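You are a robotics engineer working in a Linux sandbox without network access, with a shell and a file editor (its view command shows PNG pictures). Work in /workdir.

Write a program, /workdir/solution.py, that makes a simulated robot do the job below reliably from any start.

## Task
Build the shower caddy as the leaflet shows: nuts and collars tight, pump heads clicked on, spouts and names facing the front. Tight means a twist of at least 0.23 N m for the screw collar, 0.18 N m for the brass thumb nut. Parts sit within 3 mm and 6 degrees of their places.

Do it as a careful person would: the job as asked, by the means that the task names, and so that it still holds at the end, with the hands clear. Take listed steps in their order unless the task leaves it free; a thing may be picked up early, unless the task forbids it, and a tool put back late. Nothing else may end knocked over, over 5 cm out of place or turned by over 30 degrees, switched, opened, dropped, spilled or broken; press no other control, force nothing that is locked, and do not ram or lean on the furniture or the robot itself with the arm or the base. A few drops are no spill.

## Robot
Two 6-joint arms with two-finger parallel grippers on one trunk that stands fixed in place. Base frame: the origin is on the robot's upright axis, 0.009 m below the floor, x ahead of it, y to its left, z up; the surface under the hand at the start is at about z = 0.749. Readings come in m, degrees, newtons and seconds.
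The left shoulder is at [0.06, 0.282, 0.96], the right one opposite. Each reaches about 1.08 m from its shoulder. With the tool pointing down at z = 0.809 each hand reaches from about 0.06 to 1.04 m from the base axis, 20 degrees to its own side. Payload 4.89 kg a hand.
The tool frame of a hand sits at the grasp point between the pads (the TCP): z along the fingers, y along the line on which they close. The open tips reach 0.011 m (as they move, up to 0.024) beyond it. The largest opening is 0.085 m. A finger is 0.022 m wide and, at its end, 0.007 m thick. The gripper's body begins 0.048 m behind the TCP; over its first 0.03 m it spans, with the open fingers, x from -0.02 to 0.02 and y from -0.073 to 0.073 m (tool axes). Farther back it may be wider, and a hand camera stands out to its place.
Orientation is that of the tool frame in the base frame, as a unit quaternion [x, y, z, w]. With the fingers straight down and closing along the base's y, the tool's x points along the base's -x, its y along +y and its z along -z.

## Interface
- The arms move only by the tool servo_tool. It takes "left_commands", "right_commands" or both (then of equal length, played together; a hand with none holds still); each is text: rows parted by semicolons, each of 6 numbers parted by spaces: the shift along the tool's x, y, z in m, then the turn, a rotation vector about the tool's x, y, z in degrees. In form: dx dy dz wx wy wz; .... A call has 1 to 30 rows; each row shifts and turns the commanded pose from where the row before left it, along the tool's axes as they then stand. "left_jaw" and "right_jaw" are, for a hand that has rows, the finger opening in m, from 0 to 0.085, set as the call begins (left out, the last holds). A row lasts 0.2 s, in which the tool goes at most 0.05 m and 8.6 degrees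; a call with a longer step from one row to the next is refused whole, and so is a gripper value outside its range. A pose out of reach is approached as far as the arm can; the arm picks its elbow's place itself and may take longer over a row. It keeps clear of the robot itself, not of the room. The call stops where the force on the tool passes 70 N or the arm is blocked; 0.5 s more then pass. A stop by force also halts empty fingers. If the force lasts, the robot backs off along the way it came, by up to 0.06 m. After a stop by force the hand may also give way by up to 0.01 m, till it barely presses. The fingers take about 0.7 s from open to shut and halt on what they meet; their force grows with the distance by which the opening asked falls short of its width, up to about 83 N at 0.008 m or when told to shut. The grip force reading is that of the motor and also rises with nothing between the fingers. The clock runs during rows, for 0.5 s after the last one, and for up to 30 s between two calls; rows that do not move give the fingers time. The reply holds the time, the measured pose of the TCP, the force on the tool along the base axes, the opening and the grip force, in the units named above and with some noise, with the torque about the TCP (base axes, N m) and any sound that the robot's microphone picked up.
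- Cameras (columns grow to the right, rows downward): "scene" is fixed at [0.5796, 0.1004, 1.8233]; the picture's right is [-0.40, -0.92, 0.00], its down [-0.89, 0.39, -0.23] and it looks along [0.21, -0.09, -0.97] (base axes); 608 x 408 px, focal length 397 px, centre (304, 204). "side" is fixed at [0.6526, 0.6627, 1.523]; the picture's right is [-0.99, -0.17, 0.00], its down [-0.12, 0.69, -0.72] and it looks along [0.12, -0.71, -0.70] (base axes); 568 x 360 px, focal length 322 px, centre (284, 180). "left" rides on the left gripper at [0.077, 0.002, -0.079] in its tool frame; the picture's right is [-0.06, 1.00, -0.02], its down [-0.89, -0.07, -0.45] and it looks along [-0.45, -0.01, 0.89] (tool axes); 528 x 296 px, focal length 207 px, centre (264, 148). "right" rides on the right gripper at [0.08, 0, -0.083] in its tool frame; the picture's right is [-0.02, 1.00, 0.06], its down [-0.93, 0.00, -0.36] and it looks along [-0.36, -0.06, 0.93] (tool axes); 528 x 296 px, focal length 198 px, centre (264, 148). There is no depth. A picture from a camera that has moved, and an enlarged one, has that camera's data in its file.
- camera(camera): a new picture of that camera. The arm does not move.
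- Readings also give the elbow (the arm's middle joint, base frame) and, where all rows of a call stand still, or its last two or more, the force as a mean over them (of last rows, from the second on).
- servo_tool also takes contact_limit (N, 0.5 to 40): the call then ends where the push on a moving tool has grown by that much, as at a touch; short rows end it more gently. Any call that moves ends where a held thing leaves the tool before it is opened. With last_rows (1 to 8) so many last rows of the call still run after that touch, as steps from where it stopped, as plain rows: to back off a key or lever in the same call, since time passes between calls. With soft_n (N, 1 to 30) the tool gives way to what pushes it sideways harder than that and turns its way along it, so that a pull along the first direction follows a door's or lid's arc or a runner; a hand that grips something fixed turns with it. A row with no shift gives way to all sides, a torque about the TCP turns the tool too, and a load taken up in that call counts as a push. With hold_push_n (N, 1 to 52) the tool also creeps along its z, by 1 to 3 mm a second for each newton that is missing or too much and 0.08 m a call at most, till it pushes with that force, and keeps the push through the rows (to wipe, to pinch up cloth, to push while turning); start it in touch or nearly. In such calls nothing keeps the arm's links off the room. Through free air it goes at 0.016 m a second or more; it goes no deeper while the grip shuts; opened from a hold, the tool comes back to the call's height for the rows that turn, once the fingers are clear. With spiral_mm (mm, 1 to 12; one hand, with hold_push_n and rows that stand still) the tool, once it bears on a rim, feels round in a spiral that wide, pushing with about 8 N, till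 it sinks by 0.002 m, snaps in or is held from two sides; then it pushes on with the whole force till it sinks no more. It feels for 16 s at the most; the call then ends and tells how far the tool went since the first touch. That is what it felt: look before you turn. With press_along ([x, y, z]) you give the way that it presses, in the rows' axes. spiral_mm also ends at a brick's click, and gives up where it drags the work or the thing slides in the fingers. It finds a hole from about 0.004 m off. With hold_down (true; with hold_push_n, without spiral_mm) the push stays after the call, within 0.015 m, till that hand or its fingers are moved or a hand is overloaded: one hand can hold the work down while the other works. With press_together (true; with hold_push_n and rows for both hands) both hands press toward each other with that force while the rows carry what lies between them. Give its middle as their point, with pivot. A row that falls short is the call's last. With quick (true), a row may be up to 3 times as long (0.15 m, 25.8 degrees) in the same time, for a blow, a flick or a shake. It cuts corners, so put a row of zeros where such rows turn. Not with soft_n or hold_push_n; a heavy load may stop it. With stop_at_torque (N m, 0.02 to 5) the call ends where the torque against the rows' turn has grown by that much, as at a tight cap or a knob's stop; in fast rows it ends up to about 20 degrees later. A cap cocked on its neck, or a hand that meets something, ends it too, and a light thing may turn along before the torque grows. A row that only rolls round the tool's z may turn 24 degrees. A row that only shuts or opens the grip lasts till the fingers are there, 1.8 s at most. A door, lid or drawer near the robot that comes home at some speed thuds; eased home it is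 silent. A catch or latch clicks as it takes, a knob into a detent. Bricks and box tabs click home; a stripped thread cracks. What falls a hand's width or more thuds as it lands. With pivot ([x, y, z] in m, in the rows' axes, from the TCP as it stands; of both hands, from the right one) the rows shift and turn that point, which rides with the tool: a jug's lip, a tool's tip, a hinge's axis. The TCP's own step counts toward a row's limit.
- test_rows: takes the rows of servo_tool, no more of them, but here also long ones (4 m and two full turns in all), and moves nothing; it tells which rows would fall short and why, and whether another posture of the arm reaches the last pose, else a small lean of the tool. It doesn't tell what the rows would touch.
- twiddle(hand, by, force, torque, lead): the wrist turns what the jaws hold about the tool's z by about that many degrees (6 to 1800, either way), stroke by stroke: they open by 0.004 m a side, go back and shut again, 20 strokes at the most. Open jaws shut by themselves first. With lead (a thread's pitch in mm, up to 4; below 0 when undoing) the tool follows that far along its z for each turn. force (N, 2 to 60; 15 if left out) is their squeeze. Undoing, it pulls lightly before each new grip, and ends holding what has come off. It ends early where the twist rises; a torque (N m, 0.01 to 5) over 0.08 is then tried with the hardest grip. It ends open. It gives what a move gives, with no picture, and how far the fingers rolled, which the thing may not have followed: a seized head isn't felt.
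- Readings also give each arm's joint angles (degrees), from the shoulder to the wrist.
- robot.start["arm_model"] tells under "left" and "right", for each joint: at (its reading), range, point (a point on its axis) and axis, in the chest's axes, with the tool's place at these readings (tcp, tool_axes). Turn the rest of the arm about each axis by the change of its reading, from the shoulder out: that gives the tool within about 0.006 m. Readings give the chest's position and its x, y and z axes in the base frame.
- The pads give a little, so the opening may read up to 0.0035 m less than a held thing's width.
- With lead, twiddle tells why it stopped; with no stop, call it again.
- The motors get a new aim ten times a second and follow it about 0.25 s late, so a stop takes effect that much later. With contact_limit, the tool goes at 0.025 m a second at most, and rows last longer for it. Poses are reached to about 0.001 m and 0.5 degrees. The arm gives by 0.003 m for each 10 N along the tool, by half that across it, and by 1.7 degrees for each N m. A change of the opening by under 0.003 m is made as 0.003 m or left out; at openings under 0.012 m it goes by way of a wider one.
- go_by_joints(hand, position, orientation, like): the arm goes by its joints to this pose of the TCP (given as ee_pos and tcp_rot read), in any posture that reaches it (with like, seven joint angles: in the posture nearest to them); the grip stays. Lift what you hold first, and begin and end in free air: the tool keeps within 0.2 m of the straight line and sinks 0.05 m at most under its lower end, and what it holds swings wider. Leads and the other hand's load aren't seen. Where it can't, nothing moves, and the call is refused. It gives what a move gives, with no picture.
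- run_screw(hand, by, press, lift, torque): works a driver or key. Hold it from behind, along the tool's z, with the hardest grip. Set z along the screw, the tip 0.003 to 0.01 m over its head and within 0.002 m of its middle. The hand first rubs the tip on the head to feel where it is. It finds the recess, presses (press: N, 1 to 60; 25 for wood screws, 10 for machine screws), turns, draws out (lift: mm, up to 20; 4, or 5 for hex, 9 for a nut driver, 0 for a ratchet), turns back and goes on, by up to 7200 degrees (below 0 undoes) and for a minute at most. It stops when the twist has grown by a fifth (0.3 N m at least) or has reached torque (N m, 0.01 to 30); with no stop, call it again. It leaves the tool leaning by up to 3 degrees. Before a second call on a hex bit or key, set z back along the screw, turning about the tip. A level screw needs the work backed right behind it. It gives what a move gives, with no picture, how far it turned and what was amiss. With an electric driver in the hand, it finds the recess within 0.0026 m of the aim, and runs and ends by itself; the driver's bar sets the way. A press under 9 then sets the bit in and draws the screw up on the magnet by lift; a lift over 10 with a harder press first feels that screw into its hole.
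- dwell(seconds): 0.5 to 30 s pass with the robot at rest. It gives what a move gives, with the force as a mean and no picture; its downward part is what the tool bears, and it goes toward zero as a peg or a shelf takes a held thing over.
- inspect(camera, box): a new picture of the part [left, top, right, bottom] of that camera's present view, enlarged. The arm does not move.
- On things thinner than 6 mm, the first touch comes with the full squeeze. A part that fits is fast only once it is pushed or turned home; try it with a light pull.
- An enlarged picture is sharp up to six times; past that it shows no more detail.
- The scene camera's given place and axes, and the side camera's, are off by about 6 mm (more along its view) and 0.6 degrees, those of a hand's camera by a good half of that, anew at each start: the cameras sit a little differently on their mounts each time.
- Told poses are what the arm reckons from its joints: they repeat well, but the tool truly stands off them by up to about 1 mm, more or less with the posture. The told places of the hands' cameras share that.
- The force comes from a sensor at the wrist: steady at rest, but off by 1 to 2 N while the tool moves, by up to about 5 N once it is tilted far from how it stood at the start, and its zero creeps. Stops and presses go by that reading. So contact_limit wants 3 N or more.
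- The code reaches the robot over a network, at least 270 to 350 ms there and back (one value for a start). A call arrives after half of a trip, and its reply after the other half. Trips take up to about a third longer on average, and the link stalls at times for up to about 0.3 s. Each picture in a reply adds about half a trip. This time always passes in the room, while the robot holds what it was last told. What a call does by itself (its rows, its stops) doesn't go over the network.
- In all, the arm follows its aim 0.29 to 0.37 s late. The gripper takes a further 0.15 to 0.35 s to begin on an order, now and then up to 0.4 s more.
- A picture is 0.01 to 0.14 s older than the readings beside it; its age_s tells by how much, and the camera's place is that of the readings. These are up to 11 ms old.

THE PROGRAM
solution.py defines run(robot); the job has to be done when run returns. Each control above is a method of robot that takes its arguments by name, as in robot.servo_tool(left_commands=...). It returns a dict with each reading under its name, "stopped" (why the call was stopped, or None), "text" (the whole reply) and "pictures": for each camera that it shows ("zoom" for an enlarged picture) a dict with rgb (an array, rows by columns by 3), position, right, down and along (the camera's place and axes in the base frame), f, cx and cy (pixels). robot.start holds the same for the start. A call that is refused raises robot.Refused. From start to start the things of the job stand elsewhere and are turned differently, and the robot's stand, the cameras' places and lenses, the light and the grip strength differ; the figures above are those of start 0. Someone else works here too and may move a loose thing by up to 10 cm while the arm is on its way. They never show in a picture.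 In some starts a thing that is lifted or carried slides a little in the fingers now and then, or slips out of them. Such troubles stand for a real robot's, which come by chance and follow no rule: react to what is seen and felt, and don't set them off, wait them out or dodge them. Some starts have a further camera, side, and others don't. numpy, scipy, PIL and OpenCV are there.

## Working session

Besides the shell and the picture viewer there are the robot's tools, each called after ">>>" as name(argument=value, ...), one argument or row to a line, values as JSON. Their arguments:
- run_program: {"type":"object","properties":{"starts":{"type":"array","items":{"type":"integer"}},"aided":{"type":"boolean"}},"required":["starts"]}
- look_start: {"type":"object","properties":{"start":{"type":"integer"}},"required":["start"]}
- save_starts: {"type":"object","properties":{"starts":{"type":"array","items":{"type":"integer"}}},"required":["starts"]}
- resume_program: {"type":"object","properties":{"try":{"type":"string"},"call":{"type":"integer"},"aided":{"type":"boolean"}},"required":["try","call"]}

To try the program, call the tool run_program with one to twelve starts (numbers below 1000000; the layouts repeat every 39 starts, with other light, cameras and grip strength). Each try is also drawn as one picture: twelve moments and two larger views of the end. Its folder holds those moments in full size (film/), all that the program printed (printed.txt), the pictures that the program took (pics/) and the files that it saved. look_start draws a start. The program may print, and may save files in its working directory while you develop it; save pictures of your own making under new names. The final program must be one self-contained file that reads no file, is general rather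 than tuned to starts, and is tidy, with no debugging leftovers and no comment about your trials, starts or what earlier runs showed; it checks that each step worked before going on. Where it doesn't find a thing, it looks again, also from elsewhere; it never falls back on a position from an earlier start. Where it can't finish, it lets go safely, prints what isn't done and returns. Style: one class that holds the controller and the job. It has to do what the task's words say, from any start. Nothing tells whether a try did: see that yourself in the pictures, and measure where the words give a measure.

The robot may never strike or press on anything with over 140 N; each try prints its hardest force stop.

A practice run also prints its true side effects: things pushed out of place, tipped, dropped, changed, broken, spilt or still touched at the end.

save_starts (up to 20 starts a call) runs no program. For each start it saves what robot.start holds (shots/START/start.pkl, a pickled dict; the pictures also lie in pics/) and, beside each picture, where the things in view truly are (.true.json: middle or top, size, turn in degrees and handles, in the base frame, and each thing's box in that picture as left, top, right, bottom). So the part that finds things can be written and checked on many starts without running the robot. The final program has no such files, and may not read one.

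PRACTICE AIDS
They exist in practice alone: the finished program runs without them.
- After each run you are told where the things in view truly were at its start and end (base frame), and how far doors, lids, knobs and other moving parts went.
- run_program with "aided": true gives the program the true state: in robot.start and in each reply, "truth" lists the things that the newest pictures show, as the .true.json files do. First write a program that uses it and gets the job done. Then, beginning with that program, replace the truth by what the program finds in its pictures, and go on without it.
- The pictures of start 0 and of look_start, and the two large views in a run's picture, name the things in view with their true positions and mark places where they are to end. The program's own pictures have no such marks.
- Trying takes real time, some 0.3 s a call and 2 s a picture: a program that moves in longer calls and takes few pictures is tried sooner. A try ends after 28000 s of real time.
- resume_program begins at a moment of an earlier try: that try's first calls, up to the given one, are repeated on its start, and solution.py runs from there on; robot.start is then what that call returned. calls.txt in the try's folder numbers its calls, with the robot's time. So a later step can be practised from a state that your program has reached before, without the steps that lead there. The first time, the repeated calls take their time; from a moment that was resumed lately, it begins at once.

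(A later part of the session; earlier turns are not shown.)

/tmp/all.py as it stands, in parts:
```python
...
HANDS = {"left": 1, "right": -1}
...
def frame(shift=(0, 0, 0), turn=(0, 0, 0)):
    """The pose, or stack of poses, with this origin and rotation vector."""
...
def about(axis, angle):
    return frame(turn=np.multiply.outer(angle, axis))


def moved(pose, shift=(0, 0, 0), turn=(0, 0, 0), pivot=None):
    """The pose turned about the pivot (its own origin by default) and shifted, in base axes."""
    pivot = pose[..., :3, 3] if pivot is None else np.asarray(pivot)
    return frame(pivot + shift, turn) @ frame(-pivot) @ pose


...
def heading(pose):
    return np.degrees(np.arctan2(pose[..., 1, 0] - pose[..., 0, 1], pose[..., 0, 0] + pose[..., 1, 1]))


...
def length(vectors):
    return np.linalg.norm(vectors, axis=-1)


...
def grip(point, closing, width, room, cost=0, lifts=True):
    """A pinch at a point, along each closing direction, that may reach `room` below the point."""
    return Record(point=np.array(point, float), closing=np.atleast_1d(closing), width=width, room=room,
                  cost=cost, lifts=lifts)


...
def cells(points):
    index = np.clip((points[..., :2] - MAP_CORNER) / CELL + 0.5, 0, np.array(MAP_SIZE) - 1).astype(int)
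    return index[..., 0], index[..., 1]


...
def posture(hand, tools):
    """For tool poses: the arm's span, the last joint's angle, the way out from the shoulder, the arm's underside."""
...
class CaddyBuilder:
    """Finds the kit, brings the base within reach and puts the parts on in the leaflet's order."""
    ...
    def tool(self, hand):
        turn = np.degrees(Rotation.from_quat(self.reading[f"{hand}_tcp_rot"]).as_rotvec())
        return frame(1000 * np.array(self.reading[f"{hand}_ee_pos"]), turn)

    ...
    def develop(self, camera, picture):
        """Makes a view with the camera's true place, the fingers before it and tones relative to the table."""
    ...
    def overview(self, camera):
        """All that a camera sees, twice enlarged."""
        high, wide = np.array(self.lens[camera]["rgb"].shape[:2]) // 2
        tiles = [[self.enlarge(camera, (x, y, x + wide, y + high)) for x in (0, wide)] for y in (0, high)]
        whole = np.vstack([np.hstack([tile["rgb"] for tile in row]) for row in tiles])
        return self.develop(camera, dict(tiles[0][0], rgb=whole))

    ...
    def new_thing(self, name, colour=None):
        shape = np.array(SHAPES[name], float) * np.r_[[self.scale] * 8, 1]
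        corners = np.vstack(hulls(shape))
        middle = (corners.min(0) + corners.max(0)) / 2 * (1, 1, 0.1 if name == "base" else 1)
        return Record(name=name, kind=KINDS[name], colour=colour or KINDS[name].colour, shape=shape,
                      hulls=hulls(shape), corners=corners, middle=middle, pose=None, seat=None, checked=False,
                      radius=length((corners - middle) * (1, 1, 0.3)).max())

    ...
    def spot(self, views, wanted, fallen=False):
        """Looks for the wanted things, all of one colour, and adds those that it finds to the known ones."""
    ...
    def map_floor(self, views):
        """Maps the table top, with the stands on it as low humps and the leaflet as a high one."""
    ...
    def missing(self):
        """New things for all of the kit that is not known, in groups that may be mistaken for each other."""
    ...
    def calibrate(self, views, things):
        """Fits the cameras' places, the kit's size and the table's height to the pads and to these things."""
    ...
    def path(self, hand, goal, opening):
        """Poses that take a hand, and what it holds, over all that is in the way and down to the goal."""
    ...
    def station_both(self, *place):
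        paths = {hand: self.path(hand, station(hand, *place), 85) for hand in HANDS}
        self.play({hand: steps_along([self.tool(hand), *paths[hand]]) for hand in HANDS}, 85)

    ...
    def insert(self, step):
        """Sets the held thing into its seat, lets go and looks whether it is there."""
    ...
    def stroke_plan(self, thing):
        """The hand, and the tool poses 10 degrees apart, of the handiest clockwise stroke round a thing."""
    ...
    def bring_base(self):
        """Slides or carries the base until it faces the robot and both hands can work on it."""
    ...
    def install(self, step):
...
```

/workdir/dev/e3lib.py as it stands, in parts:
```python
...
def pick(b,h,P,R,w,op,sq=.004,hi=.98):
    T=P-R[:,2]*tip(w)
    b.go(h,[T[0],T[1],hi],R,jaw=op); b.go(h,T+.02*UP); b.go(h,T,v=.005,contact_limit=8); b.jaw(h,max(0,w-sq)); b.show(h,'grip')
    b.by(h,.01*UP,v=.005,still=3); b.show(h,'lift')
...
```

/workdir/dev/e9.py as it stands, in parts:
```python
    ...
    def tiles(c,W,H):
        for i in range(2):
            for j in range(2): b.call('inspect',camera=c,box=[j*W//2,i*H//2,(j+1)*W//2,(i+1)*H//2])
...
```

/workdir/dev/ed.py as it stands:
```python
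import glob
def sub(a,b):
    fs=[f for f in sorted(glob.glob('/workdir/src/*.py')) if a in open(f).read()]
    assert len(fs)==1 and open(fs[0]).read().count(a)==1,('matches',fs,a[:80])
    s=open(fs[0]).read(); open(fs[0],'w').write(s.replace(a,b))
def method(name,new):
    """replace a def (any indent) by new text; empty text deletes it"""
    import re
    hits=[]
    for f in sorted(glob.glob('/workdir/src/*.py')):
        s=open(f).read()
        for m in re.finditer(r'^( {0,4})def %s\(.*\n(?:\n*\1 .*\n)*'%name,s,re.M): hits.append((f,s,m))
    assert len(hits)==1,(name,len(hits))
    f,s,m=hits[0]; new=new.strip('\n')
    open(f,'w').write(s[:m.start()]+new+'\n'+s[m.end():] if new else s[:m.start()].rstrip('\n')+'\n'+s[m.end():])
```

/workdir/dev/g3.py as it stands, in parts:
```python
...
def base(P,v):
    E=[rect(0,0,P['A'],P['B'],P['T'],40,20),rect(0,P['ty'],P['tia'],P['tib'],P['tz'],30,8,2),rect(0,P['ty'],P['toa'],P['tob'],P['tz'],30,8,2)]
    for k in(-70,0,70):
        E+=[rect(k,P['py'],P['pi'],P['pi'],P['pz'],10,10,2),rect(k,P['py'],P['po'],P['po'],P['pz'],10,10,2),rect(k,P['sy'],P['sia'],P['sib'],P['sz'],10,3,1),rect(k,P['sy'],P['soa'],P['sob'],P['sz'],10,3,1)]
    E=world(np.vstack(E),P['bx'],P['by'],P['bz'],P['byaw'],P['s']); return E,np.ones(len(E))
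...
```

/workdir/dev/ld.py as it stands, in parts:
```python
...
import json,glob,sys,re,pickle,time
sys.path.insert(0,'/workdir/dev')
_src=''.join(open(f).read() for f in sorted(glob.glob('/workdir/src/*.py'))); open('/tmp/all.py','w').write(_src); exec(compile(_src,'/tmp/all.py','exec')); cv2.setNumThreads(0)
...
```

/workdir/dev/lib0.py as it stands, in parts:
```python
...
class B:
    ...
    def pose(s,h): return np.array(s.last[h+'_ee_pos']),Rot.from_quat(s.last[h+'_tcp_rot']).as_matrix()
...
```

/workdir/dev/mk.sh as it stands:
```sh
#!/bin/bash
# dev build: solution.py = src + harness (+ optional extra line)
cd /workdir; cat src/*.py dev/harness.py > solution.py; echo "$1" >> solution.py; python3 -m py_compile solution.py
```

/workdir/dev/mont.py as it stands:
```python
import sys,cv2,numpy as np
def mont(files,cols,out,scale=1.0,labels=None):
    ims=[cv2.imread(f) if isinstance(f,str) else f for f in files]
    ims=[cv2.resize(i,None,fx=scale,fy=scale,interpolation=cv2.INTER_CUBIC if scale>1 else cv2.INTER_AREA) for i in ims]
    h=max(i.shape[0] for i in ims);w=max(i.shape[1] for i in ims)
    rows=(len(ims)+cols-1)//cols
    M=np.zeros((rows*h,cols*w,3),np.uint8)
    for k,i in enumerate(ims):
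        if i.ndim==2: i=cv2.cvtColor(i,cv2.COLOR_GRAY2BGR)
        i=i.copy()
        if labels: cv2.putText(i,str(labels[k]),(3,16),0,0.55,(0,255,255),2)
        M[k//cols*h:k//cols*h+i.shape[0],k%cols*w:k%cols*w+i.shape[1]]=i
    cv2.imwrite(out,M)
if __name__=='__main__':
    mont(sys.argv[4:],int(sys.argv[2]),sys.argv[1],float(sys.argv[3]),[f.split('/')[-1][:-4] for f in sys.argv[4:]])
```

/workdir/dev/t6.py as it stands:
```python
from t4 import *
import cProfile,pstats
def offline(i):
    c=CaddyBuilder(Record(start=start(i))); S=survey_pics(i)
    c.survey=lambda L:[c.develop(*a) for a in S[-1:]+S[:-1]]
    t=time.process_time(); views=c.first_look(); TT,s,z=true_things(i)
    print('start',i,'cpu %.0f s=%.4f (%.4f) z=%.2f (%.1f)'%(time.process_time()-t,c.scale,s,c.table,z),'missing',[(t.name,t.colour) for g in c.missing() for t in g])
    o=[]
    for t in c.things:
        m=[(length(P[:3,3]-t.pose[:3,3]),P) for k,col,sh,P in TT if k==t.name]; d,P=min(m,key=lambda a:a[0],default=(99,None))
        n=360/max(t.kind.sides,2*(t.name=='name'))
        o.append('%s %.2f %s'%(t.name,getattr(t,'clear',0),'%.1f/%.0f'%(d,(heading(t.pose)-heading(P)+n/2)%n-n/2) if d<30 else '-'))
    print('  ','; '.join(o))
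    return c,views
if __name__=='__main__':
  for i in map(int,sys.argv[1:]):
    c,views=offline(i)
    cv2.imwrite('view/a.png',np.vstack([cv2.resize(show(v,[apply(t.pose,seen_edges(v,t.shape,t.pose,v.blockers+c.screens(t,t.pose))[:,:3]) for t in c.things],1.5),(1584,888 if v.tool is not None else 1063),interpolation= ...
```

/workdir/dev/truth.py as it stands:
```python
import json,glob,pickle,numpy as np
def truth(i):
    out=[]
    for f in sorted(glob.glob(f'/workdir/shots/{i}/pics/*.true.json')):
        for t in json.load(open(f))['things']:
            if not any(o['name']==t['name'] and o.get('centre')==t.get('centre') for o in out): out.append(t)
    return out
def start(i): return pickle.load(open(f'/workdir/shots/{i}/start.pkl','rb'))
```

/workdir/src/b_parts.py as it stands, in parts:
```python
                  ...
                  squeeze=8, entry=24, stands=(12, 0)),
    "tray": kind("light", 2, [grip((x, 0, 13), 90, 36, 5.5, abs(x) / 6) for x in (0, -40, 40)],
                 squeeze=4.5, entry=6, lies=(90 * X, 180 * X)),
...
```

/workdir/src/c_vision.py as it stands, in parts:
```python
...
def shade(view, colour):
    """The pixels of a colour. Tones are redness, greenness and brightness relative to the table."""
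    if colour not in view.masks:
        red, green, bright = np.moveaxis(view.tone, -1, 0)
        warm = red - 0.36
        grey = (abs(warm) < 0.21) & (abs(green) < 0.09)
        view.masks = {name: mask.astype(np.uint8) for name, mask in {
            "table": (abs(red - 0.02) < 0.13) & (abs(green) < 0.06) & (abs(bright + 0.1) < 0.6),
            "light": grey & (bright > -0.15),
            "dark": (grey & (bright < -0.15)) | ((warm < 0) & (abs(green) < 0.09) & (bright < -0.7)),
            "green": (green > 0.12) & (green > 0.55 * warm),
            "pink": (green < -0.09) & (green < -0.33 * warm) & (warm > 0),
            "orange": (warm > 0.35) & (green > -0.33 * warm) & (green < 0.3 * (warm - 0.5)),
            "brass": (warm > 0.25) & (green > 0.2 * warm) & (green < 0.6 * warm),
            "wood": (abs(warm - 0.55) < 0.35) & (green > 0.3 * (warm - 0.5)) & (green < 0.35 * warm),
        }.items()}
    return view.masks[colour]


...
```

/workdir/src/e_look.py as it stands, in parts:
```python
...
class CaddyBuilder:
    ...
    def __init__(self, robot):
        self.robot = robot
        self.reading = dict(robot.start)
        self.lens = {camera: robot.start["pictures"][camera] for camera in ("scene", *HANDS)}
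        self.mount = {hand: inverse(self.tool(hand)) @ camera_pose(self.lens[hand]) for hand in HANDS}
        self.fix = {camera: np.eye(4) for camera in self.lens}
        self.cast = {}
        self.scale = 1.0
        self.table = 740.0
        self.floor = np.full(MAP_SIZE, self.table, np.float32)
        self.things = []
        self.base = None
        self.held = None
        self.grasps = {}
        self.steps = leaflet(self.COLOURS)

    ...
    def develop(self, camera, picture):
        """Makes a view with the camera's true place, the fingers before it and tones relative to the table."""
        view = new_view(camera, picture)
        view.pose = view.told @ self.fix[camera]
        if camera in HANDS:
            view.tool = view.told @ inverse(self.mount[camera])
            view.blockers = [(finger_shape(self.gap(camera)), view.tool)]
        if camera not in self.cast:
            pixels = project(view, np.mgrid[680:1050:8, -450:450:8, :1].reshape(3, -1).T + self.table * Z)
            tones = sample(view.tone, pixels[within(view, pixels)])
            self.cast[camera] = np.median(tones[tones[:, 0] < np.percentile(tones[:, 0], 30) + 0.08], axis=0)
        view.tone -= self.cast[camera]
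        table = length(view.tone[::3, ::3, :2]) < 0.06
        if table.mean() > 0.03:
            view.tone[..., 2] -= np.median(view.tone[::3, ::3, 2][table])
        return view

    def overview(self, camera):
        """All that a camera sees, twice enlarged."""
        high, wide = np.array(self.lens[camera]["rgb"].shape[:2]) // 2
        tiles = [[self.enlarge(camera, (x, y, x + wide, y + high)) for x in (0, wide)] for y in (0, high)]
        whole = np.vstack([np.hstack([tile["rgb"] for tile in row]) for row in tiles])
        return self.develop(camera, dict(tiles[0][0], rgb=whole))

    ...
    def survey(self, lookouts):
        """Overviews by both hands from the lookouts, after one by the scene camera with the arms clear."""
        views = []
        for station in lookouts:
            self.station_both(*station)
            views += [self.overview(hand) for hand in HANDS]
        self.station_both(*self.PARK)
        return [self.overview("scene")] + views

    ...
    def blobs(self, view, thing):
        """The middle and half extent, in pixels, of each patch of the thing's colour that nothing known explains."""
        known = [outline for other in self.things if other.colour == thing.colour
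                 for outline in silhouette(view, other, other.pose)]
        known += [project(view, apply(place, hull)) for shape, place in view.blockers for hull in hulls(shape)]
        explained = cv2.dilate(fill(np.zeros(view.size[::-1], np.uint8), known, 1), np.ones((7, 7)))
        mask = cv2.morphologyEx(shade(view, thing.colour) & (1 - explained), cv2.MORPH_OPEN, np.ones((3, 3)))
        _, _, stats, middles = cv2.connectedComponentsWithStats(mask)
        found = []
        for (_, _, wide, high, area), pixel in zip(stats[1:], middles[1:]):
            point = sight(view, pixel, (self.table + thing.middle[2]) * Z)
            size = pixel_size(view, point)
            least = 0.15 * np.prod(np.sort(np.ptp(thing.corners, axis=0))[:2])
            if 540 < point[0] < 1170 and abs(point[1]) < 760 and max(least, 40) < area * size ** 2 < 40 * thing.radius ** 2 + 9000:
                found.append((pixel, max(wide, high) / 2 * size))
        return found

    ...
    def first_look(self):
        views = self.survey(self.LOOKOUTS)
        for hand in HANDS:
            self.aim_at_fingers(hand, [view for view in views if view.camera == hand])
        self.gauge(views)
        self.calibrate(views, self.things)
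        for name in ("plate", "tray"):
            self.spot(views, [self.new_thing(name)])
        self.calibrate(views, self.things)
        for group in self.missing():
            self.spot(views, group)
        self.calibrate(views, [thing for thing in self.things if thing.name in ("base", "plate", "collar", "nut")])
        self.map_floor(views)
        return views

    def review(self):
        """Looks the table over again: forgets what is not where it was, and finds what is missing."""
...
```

View /workdir/view/a.png

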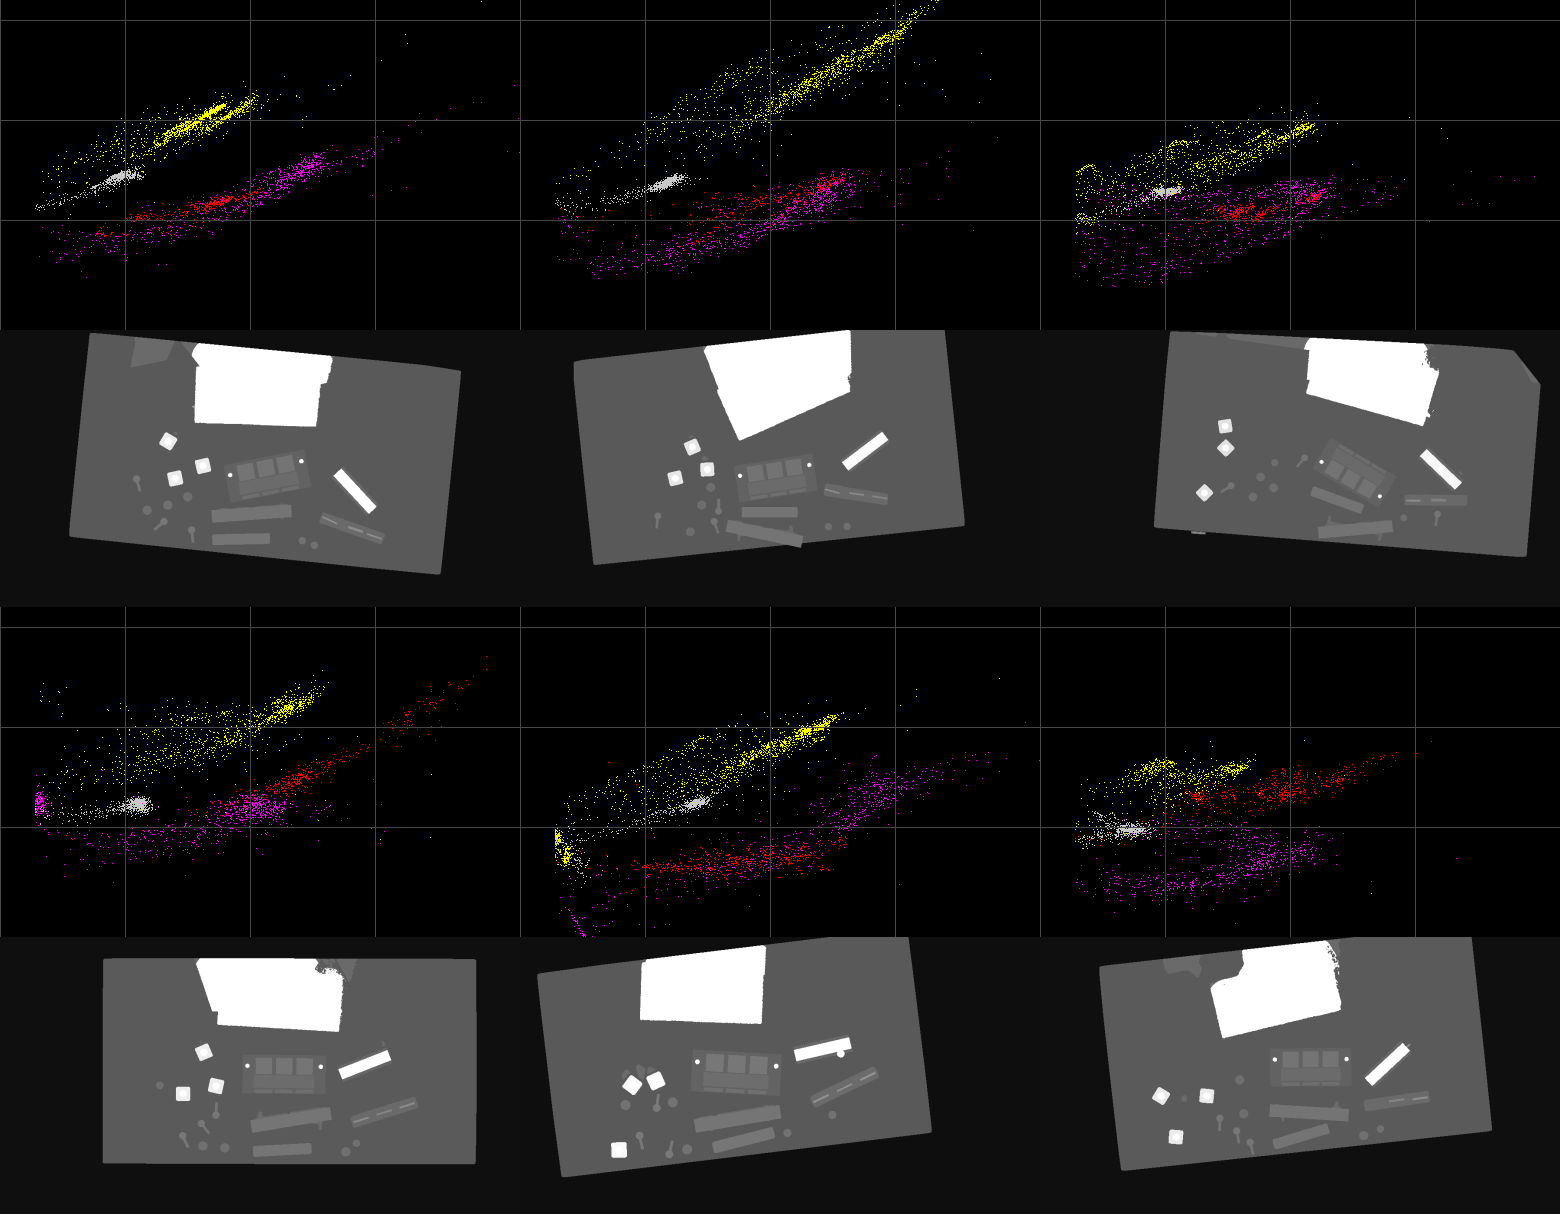

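```bash
cd /workdir && python3 - <<'EOF'
import sys; sys.path.insert(0,'/workdir/dev')
from ed import *
sub('''        grey = (abs(warm)''','''        redder, greener = red - view.wood[0], green - view.wood[1]
        grey = (abs(warm)''')
sub('''            "orange": (warm > 0.35) & (green > -0.33 * warm) & (green < 0.3 * (warm - 0.5)),
            "brass": (warm > 0.25) & (green > 0.2 * warm) & (green < 0.6 * warm),
            "wood": (abs(warm - 0.55) < 0.35) & (green > 0.3 * (warm - 0.5)) & (green < 0.35 * warm),
''','''            "orange": (warm > 0.35) & (green > -0.33 * warm) & (greener < 0.32 * redder - 0.06),
            "brass": (warm > 0.2) & (greener > 0.13 * redder + 0.035) & (green < 0.7 * warm),
            "wood": (abs(redder) < 0.22) & (abs(greener - 0.2 * redder) < 0.045),
''')
sub('''            self.cast[camera] = np.median(tones[tones[:, 0] < np.percentile(tones[:, 0], 30) + 0.08], axis=0)
        view.tone -= self.cast[camera]
''','''            self.cast[camera] = np.median(tones[tones[:, 0] < np.percentile(tones[:, 0], 30) + 0.08], axis=0)
            tones = (tones - self.cast[camera])[:, :2]
            for spread in (0.36, 0.2, 0.1) if camera == "scene" else ():
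                self.wood = np.median([self.wood, *tones[length((tones - self.wood) * (1, 3)) < spread]], axis=0)
        view.tone, view.wood = view.tone - self.cast[camera], self.wood
''')
sub('''        self.cast = {}
''','''        self.cast = {}
        self.wood = np.array([0.9, 0.06])
''')
sub('''        return self.develop(camera, dict(tiles[0][0], rgb=whole))''','''        return camera, dict(tiles[0][0], rgb=whole)''')
sub('''        views = []
        for station in lookouts:
            self.station_both(*station)
            views += [self.overview(hand) for hand in HANDS]
        self.station_both(*self.PARK)
        return [self.overview("scene")] + views''','''        pictures = []
        for lookout in lookouts:
            self.station_both(*lookout)
            pictures += [self.overview(hand) for hand in HANDS]
        self.station_both(*self.PARK)
        return [self.develop(*picture) for picture in [self.overview("scene"), *pictures]]''')
sub('''            if 540 < point[0] < 1170 and abs(point[1]) < 760 and max(least, 40) < area * size ** 2 < 40 * thing.radius ** 2 + 9000:''','''            on_table = 500 < point[0] < 1170 and -1 < self.floor[cells(point)] - self.table < 50
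            if on_table and max(least, 40) < area * size ** 2 < 40 * thing.radius ** 2 + 9000:''')
sub('''        for group in self.missing():
            self.spot(views, group)
        self.calibrate(''','''        for group in self.missing():
            if group[0].name in ("rack", "bottle"):
                self.spot(views, group)
        self.map_floor(views)
        for group in self.missing():
            self.spot(views, group)
        self.calibrate(''')
sub('grip((x, 0, 13), 90, 36, 5.5, abs(x) / 6)','grip((x, 0, 16), 90, 36, 3.2, abs(x) / 6)')
EOF
cat > dev/t8.py <<'EOF'
from t6 import *
import multiprocessing as mp
def one(i):
    c,views=offline(i); del c.survey; c.robot=None; pickle.dump(vars(c),open(f'/tmp/c{i}.pkl','wb'))
mp.Pool(2).map(one,range(1,7))
EOF
python3 dev/t8.py | grep -o "start.*\|name [^;]*\|rack [^;]*\|nut [^;]*" | tr '\n' ' '
```

```text
start 2 cpu 25 s=0.9627 (0.9613) z=733.89 (733.5) missing [] rack 0.77 - name 0.63 2.2/-0 name 0.49 1.5/-0 name 0.42 3.8/-7 nut 0.86 - nut 0.84 - start 3 cpu 29 s=0.9299 (0.9296) z=738.61 (737.6) missing [] rack 0.74 - name 0.62 2.6/-0 name 0.52 4.7/5 name 0.43 10.7/0 nut 0.86 - nut 0.72 - start 6 cpu 25 s=0.9870 (0.9824) z=743.63 (744.1) missing [] rack 0.71 - name 0.59 1.5/-0 name 0.58 0.6/0 name 0.65 1.0/0 nut 0.65 - nut 0.77 - 
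```

```bash
cd /workdir && sed -i 's/del c.survey;/sys.stdout.flush(); del c.survey;/' dev/t8.py; ls /tmp/c?.pkl; cat > dev/sim.py <<'EOF'
# kinematic dry run of the planner on a saved first look
from ld import *
import multiprocessing as mp
class Fake:
    class Refused(Exception): pass
    def __init__(s,c): s.c=c; s.t=0; s.out=[]
    def servo_tool(s,**k):
        c=s.c; r={'stopped':None,'text':'snap'}
        for h in HANDS:
            if h+'_commands' not in k: continue
            rows=np.array([[float(x) for x in a.split()] for a in k[h+'_commands'].split(';')]); T=c.tool(h); q=3 if k.get('quick') else 1
            for a in rows:
                assert length(a[:3])<=.05*q and length(a[3:])<=max(8.6*q,24*(length(a[3:5])<1e-3)),(a,k.keys())
                T=T@frame(1000*a[:3],a[3:]); p=posture(h,T)
                if p.span>816 or abs(p.spin)>174: s.out.append('[span %.0f spin %.0f]'%(p.span,p.spin))
            r[h+'_ee_pos']=T[:3,3]/1000; r[h+'_tcp_rot']=Rotation.from_matrix(T[:3,:3]).as_quat()
            if h+'_jaw' in k: r[h+'_finger_gap']=k[h+'_jaw']
        s.t+=.85+.2*len(rows); return r
def load(f):
    c=CaddyBuilder(Record(start=start(0))); d=pickle.load(open(f,'rb'))
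    for k in ('scale','table','floor','things','base'): setattr(c,k,d[k])
    for t in c.things: vars(t).update(vars(c.new_thing(t.name,t.colour)),pose=t.pose)
    return c
def dry(f):
    c=load(f); R=c.robot=Fake(c); o=R.out; t0=time.process_time(); rng=np.random.default_rng(len(f)+int(c.table*100))
    c.station_both(*c.PARK)
    c.close_up=c.fit=c.check_grip=c.confirm=c.watch=lambda *a,**k:None
    def rn(v,t):
        t.checked=True
        if rng.random()<.5: t.pose=t.pose@about(Z,180); return True
    c.read_name=rn; tk=c.take
    def take(t,p):
        j=c.jaws; c.jaws=lambda h,w:j(h,p.pick.width); tk(t,p); c.jaws=j; o.append('%s:%s%d(%.0f)'%(t.name[:3],p.hand[0],p.pick.tilt,p.cost))
    c.take=take
    def screw(t):
        h,g,arc=c.stroke_plan(t); o.append('~%s%d/%d'%(h[0],g.tilt,10*len(arc)-10)); t.pose=moved(t.pose,-6*Z)
    c.screw=screw; b=lambda:'(%.0f,%.0f,%.0f)'%(*c.base.pose[:2,3],heading(c.base.pose))
    o.append(b())
    try: c.bring_base()
    except RuntimeError as e: o.append('!!'+str(e))
    o.append(b())
    for s in c.steps:
        try: c.install(s)
        except (RuntimeError,ValueError) as e: o.append('!!'+str(e)[:40])
    return '%s t%.0f cpu%.0f '%(re.findall(r'\d+',f)[-1],R.t,time.process_time()-t0)+' '.join(o)
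if __name__=='__main__':
    for r in mp.Pool(2).imap(dry,sys.argv[1:]): print(r,flush=True)
EOF
python3 dev/sim.py /tmp/c?.pkl
```

```text
/tmp/c1.pkl
/tmp/c2.pkl
/tmp/c3.pkl
/tmp/c4.pkl
/tmp/c5.pkl
/tmp/c6.pkl
1 t511 cpu9 (853,-26,-79) (853,-26,-79) tra:r0(3) bot:l-5(5) bot:l-15(9) bot:l-25(15) pla:l-25(17) nut:l0(1) ~l0/300 nut:r-10(5) ~r0/300 pum:r-25(13) pum:r-20(10) pum:r-15(8) col:l-10(9) ~l0/300 col:l-20(14) ~r-20/150 col:r-25(19) ~r-10/160 hea:l-10(5) hea:l-20(12) hea:r-10(7) nam:r-20(10) nam:r5(42) nam:r-25(38) nam:r0(8) nam:r-25(22)
2 t461 cpu7 (846,13,-81) (846,13,-81) tra:l0(2) bot:l-10(5) bot:l-10(6) bot:l-20(10) pla:l-20(13) nut:l0(0) ~l0/300 nut:r-10(5) ~r0/300 pum:r-25(13) pum:r-20(10) pum:r-20(10) col:l-5(7) ~l0/300 col:l-15(12) ~l-15/150 col:l-20(16) ~r-10/150 hea:l-5(4) hea:l-15(8) hea:l25(20) nam:r40(37) nam:r-25(22) nam:r0(7) nam:r-25(22)
3 t496 cpu7 (865,-190,59) bas:r0(16) (868,-180,-104) tra:r0(2) bot:l-35(19) bot:l-45(23) bot:l-50(31) pla:r0(6) nut:r-25(13) ~r-35/150 nut:r0(0) ~r0/300 pum:r-15(8) pum:r-10(5) pum:r-5(3) col:r-15(12) ~r-15/160 col:r-20(16) ~r0/300 col:r-10(9) ~r0/300 hea:l-40(21) hea:r-5(3) hea:r-35(22) nam:r-25(13) nam:r-20(45) nam:r-10(8) nam:r-25(36)
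4 t473 cpu6 (883,-84,-91) bas:r-5(4) (852,-80,-83) tra:r0(3) bot:l-15(8) bot:l-25(13) bot:l-35(18) pla:r0(15) nut:l-10(5) ~l0/300 nut:r-5(3) ~r0/300 pum:r-20(10) pum:r-15(8) pum:r-10(5) col:r-15(12) ~r-15/140 col:r-10(9) ~r0/300 col:r-5(7) ~r0/300 hea:r-15(8) hea:r-10(5) hea:r-5(18) nam:r-20(14) nam:r-25(28) nam:r-15(34)
5 t512 cpu7 (889,151,-93) bas:l-5(3) (860,120,-79) tra:l0(2) bot:l0(0) bot:l-5(3) bot:l-15(8) pla:l-10(9) nut:l0(0) ~l0/300 nut:r-20(11) ~r-35/130 pum:l-45(24) pum:r-40(20) pum:r-30(17) col:l0(4) ~l0/300 col:l-10(10) ~l0/300 col:l-15(13) ~l-20/130 hea:l-5(3) hea:l-10(10) hea:l-20(15) nam:r0(7) nam:r-20(10) nam:r-20(19) nam:r-20(19)
6 t525 cpu7 (907,-38,-90) bas:r-15(9) (876,-40,-90) tra:r0(5) bot:l-15(9) bot:l-25(13) bot:l-35(18) pla:r-30(24) nut:l-10(7) ~l-25/160 nut:r-5(4) ~r0/300 pum:r-30(15) pum:r-20(12) pum:r-15(9) col:l-20(14) ~l-25/130 col:r-15(14) ~r-20/130 col:r-10(11) ~r-15/160 hea:l-20(10) hea:r-20(10) hea:r-15(8) nam:r-20(14) nam:r0(1) nam:l-25(23) nam:r-25(29)
```

```bash
cd /workdir && dev/mk.sh "STEPS=range(6)"
```

```text
(no output)
```

>>> run_program(
  starts=[1,2,3,4],
)

```text
start 1: the program ran to its end; ended at 724 s after 286 calls; force stops 0; side effects: none; picture: runs/013_start1/film.png
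truly, at the start (base frame, m): caddy base middle [0.853, -0.026, 0.796], turned -79.0 degrees; green caddy bottle middle [0.888, 0.196, 0.793], turned -168.0 degrees; dip tube pump middle [0.841, -0.292, 0.811], turned 19.0 degrees; green name plate middle [0.699, -0.241, 0.751], turned -109.0 degrees; orange caddy bottle middle [0.973, 0.316, 0.793], turned 60.0 degrees; dip tube pump middle [0.801, -0.329, 0.811], turned 1.0 degrees; orange name plate middle [0.644, -0.397, 0.751], turned -109.0 degrees; pink caddy bottle middle [0.845, 0.292, 0.793], turned -79.0 degrees; dip tube pump middle [0.76, -0.367, 0.811], turned 175.0 degrees; pink name plate middle [0.667, -0.331, 0.751], turned 72.0 degrees; lock plate middle [0.723, 0.028, 0.746], turned -86.0 degrees; white drip tray middle [0.635, 0.064, 0.741], turned -89.0 degrees; screw collar middle [0.781, 0.249, 0.739], turned -102.0 degrees; pump head middle [0.651, 0.234, 0.741], turned -82.0 degrees; screw collar middle [0.752, 0.318, 0.739], turned -107.0 degrees; pump head middle [0.686, 0.343, 0.741], turned -140.0 degrees
truly, at the end (base frame, m): caddy base middle [0.854, -0.026, 0.796], turned -78.0 degrees; green caddy bottle middle [0.831, 0.181, 0.755], turned -138.0 degrees; dip tube pump middle [0.841, -0.292, 0.811], turned 19.0 degrees; green name plate middle [0.699, -0.241, 0.751], turned -109.0 degrees; orange caddy bottle middle [0.973, 0.316, 0.793], turned 60.0 degrees; dip tube pump middle [0.801, -0.329, 0.811], turned 1.0 degrees; orange name plate middle [0.644, -0.397, 0.751], turned -109.0 degrees; pink caddy bottle middle [0.845, 0.292, 0.793], turned -79.0 degrees; dip tube pump middle [0.76, -0.367, 0.811], turned 175.0 degrees; pink name plate middle [0.667, -0.331, 0.751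], turned 72.0 degrees; lock plate middle [0.723, 0.028, 0.746], turned -86.0 degrees; white drip tray middle [0.83, -0.032, 0.747], turned -78.0 degrees; screw collar middle [0.78, 0.251, 0.739], turned -100.0 degrees; pump head middle [0.651, 0.234, 0.741], turned -82.0 degrees; screw collar middle [0.752, 0.318, 0.739], turned -107.0 degrees; pump head middle [0.686, 0.343, 0.741], turned -140.0 degrees
the bottle does not go in
the bottle does not go in
the bottle does not go in
the bottle does not go in
the bottle does not go in
no hand can bring the bottle to its seat
Stopped: no hand can bring the bottle to its seat. Not done: bottle, bottle, bottle, plate, nut

start 2: the program ran to its end; ended at 777 s after 313 calls; force stops 0; side effects: none; picture: runs/013_start2/film.png
truly, at the start (base frame, m): caddy base middle [0.846, 0.013, 0.796], turned -81.0 degrees; green caddy bottle middle [0.954, 0.302, 0.792], turned -160.0 degrees; dip tube pump middle [0.908, -0.254, 0.81], turned -39.0 degrees; green name plate middle [0.775, -0.343, 0.752], turned 81.0 degrees; orange caddy bottle middle [0.846, 0.362, 0.792], turned 102.0 degrees; dip tube pump middle [0.939, -0.296, 0.81], turned -123.0 degrees; orange name plate middle [0.787, -0.264, 0.752], turned 81.0 degrees; pink caddy bottle middle [0.876, 0.251, 0.792], turned 3.0 degrees; dip tube pump middle [0.971, -0.339, 0.81], turned -9.0 degrees; pink name plate middle [0.799, -0.185, 0.752], turned 82.0 degrees; lock plate middle [0.653, 0.053, 0.748], turned -102.0 degrees; white drip tray middle [0.728, 0.034, 0.742], turned 90.0 degrees; screw collar middle [0.66, 0.31, 0.74], turned 59.0 degrees; pump head middle [0.682, 0.222, 0.743], turned -71.0 degrees; screw collar middle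 [0.814, 0.239, 0.74], turned -64.0 degrees; pump head middle [0.747, 0.212, 0.743], turned 91.0 degrees
truly, at the end (base frame, m): caddy base middle [0.846, 0.013, 0.796], turned -81.0 degrees; green caddy bottle middle [0.887, 0.289, 0.792], turned -130.0 degrees; dip tube pump middle [0.908, -0.254, 0.81], turned -39.0 degrees; green name plate middle [0.775, -0.343, 0.752], turned 81.0 degrees; orange caddy bottle middle [0.846, 0.362, 0.792], turned 102.0 degrees; dip tube pump middle [0.939, -0.296, 0.81], turned -123.0 degrees; orange name plate middle [0.787, -0.264, 0.752], turned 81.0 degrees; pink caddy bottle middle [0.88, 0.226, 0.792], turned -18.0 degrees; dip tube pump middle [0.971, -0.339, 0.81], turned -9.0 degrees; pink name plate middle [0.799, -0.185, 0.752], turned 82.0 degrees; lock plate middle [0.653, 0.053, 0.748], turned -102.0 degrees; white drip tray middle [0.822, 0.009, 0.749], turned 99.0 degrees; screw collar middle [0.66, 0.31, 0.74], turned 59.0 degrees; pump head middle [0.682, 0.222, 0.743], turned -71.0 degrees; screw collar middle [0.814, 0.239, 0.74], turned -64.0 degrees; pump head middle [0.747, 0.212, 0.743], turned 91.0 degrees
the bottle does not go in
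the bottle does not go in
the bottle does not go in
the bottle does not go in
the bottle does not go in
the bottle does not go in
Stopped: the bottle does not go in. Not done: bottle, bottle, bottle, plate, nut

start 3: the program ran to its end; ended at 1206 s after 475 calls; force stops 0; side effects: none; picture: runs/013_start3/film.png
truly, at the start (base frame, m): caddy base middle [0.865, -0.191, 0.798], turned 59.0 degrees; green caddy bottle middle [1.027, 0.258, 0.795], turned -77.0 degrees; dip tube pump middle [0.912, -0.452, 0.812], turned -105.0 degrees; green name plate middle [0.769, -0.394, 0.756], turned 89.0 degrees; orange caddy bottle middle [0.795, 0.33, 0.795], turned 45.0 degrees; dip tube pump middle [0.876, -0.489, 0.812], turned -77.0 degrees; orange name plate middle [0.768, -0.548, 0.756], turned 89.0 degrees; pink caddy bottle middle [0.951, 0.256, 0.795], turned 44.0 degrees; dip tube pump middle [0.841, -0.526, 0.812], turned -6.0 degrees; pink name plate middle [0.768, -0.471, 0.756], turned 89.0 degrees; lock plate middle [0.668, -0.193, 0.753], turned -85.0 degrees; white drip tray middle [0.77, -0.129, 0.746], turned -110.0 degrees; screw collar middle [0.85, 0.136, 0.745], turned -87.0 degrees; pump head middle [0.707, -0.475, 0.747], turned -100.0 degrees; screw collar middle [0.781, 0.163, 0.745], turned -67.0 degrees; pump head middle [0.812, 0.25, 0.747], turned -148.0 degrees
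truly, at the end (base frame, m): caddy base middle [0.863, -0.189, 0.798], turned -100.0 degrees; green caddy bottle middle [0.899, -0.129, 0.802], turned -100.0 degrees; dip tube pump middle [0.912, -0.452, 0.812], turned -105.0 degrees; green name plate middle [0.769, -0.394, 0.756], turned 89.0 degrees; orange caddy bottle middle [0.888, -0.194, 0.802], turned -9.0 degrees; dip tube pump middle [0.876, -0.489, 0.812], turned -77.0 degrees; orange name plate middle [0.768, -0.548, 0.756], turned 89.0 degrees; pink caddy bottle middle [0.877, -0.258, 0.802], turned -8.0 degrees; dip tube pump middle [0.841, -0.526, 0.812], turned -6.0 degrees; pink name plate middle [0.768, -0.471, 0.756], turned 89.0 degrees; lock plate middle [0.888, -0.193, 0.839], turned -99.0 degrees; white drip tray middle [0.839, -0.186, 0.753], turned -100.0 degrees; screw collar middle [0.85, 0.136, 0.745], turned -87.0 degrees; pump head middle [0.707, -0.475, 0.747], turned -100.0 degrees; screw collar middle [0.781, 0.163, 0.745], turned -67.0 degrees; pump head middle [0.812, 0.25, 0.747], turned -148.0 degrees
the bottle does not go in
the bottle does not go in
the bottle does not go in
the bottle does not go in
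the bottle does not go in

start 4: the program ran to its end; ended at 373 s after 172 calls; force stops 0; side effects: none; picture: runs/013_start4/film.png
truly, at the start (base frame, m): caddy base middle [0.884, -0.085, 0.801], turned -91.0 degrees; green caddy bottle middle [0.817, 0.265, 0.797], turned -89.0 degrees; dip tube pump middle [0.896, -0.313, 0.816], turned -27.0 degrees; green name plate middle [0.75, -0.43, 0.755], turned 107.0 degrees; orange caddy bottle middle [0.844, 0.151, 0.797], turned -13.0 degrees; dip tube pump middle [0.916, -0.364, 0.816], turned -4.0 degrees; orange name plate middle [0.775, -0.51, 0.755], turned 107.0 degrees; pink caddy bottle middle [0.96, 0.194, 0.797], turned -159.0 degrees; dip tube pump middle [0.936, -0.416, 0.816], turned 136.0 degrees; pink name plate middle [0.726, -0.351, 0.755], turned 107.0 degrees; lock plate middle [0.725, -0.108, 0.751], turned -81.0 degrees; white drip tray middle [0.622, -0.078, 0.744], turned -87.0 degrees; screw collar middle [0.636, 0.196, 0.743], turned 37.0 degrees; pump head middle [0.701, 0.192, 0.745], turned -52.0 degrees; screw collar middle [0.63, 0.121, 0.743], turned -109.0 degrees; pump head middle [0.759, 0.151, 0.745], turned 87.0 degrees
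truly, at the end (base frame, m): caddy base middle [0.855, -0.082, 0.801], turned -84.0 degrees; green caddy bottle middle [0.876, -0.009, 0.804], turned -85.0 degrees; dip tube pump middle [0.896, -0.313, 0.816], turned -27.0 degrees; green name plate middle [0.75, -0.43, 0.755], turned 107.0 degrees; orange caddy bottle middle [0.884, -0.08, 0.804], turned 6.0 degrees; dip tube pump middle [0.916, -0.364, 0.816], turned -4.0 degrees; orange name plate middle [0.775, -0.51, 0.755], turned 107.0 degrees; pink caddy bottle middle [0.891, -0.149, 0.804], turned -174.0 degrees; dip tube pump middle [0.936, -0.416, 0.816], turned 136.0 degrees; pink name plate middle [0.726, -0.351, 0.755], turned 107.0 degrees; lock plate middle [0.883, -0.079, 0.845], turned -84.0 degrees; white drip tray middle [0.83, -0.084, 0.751], turned -84.0 degrees; screw collar middle [0.636, 0.196, 0.743], turned 37.0 degrees; pump head middle [0.701, 0.192, 0.745], turned -52.0 degrees; screw collar middle [0.63, 0.121, 0.743], turned -109.0 degrees; pump head middle [0.759, 0.151, 0.745], turned 87.0 degrees
```

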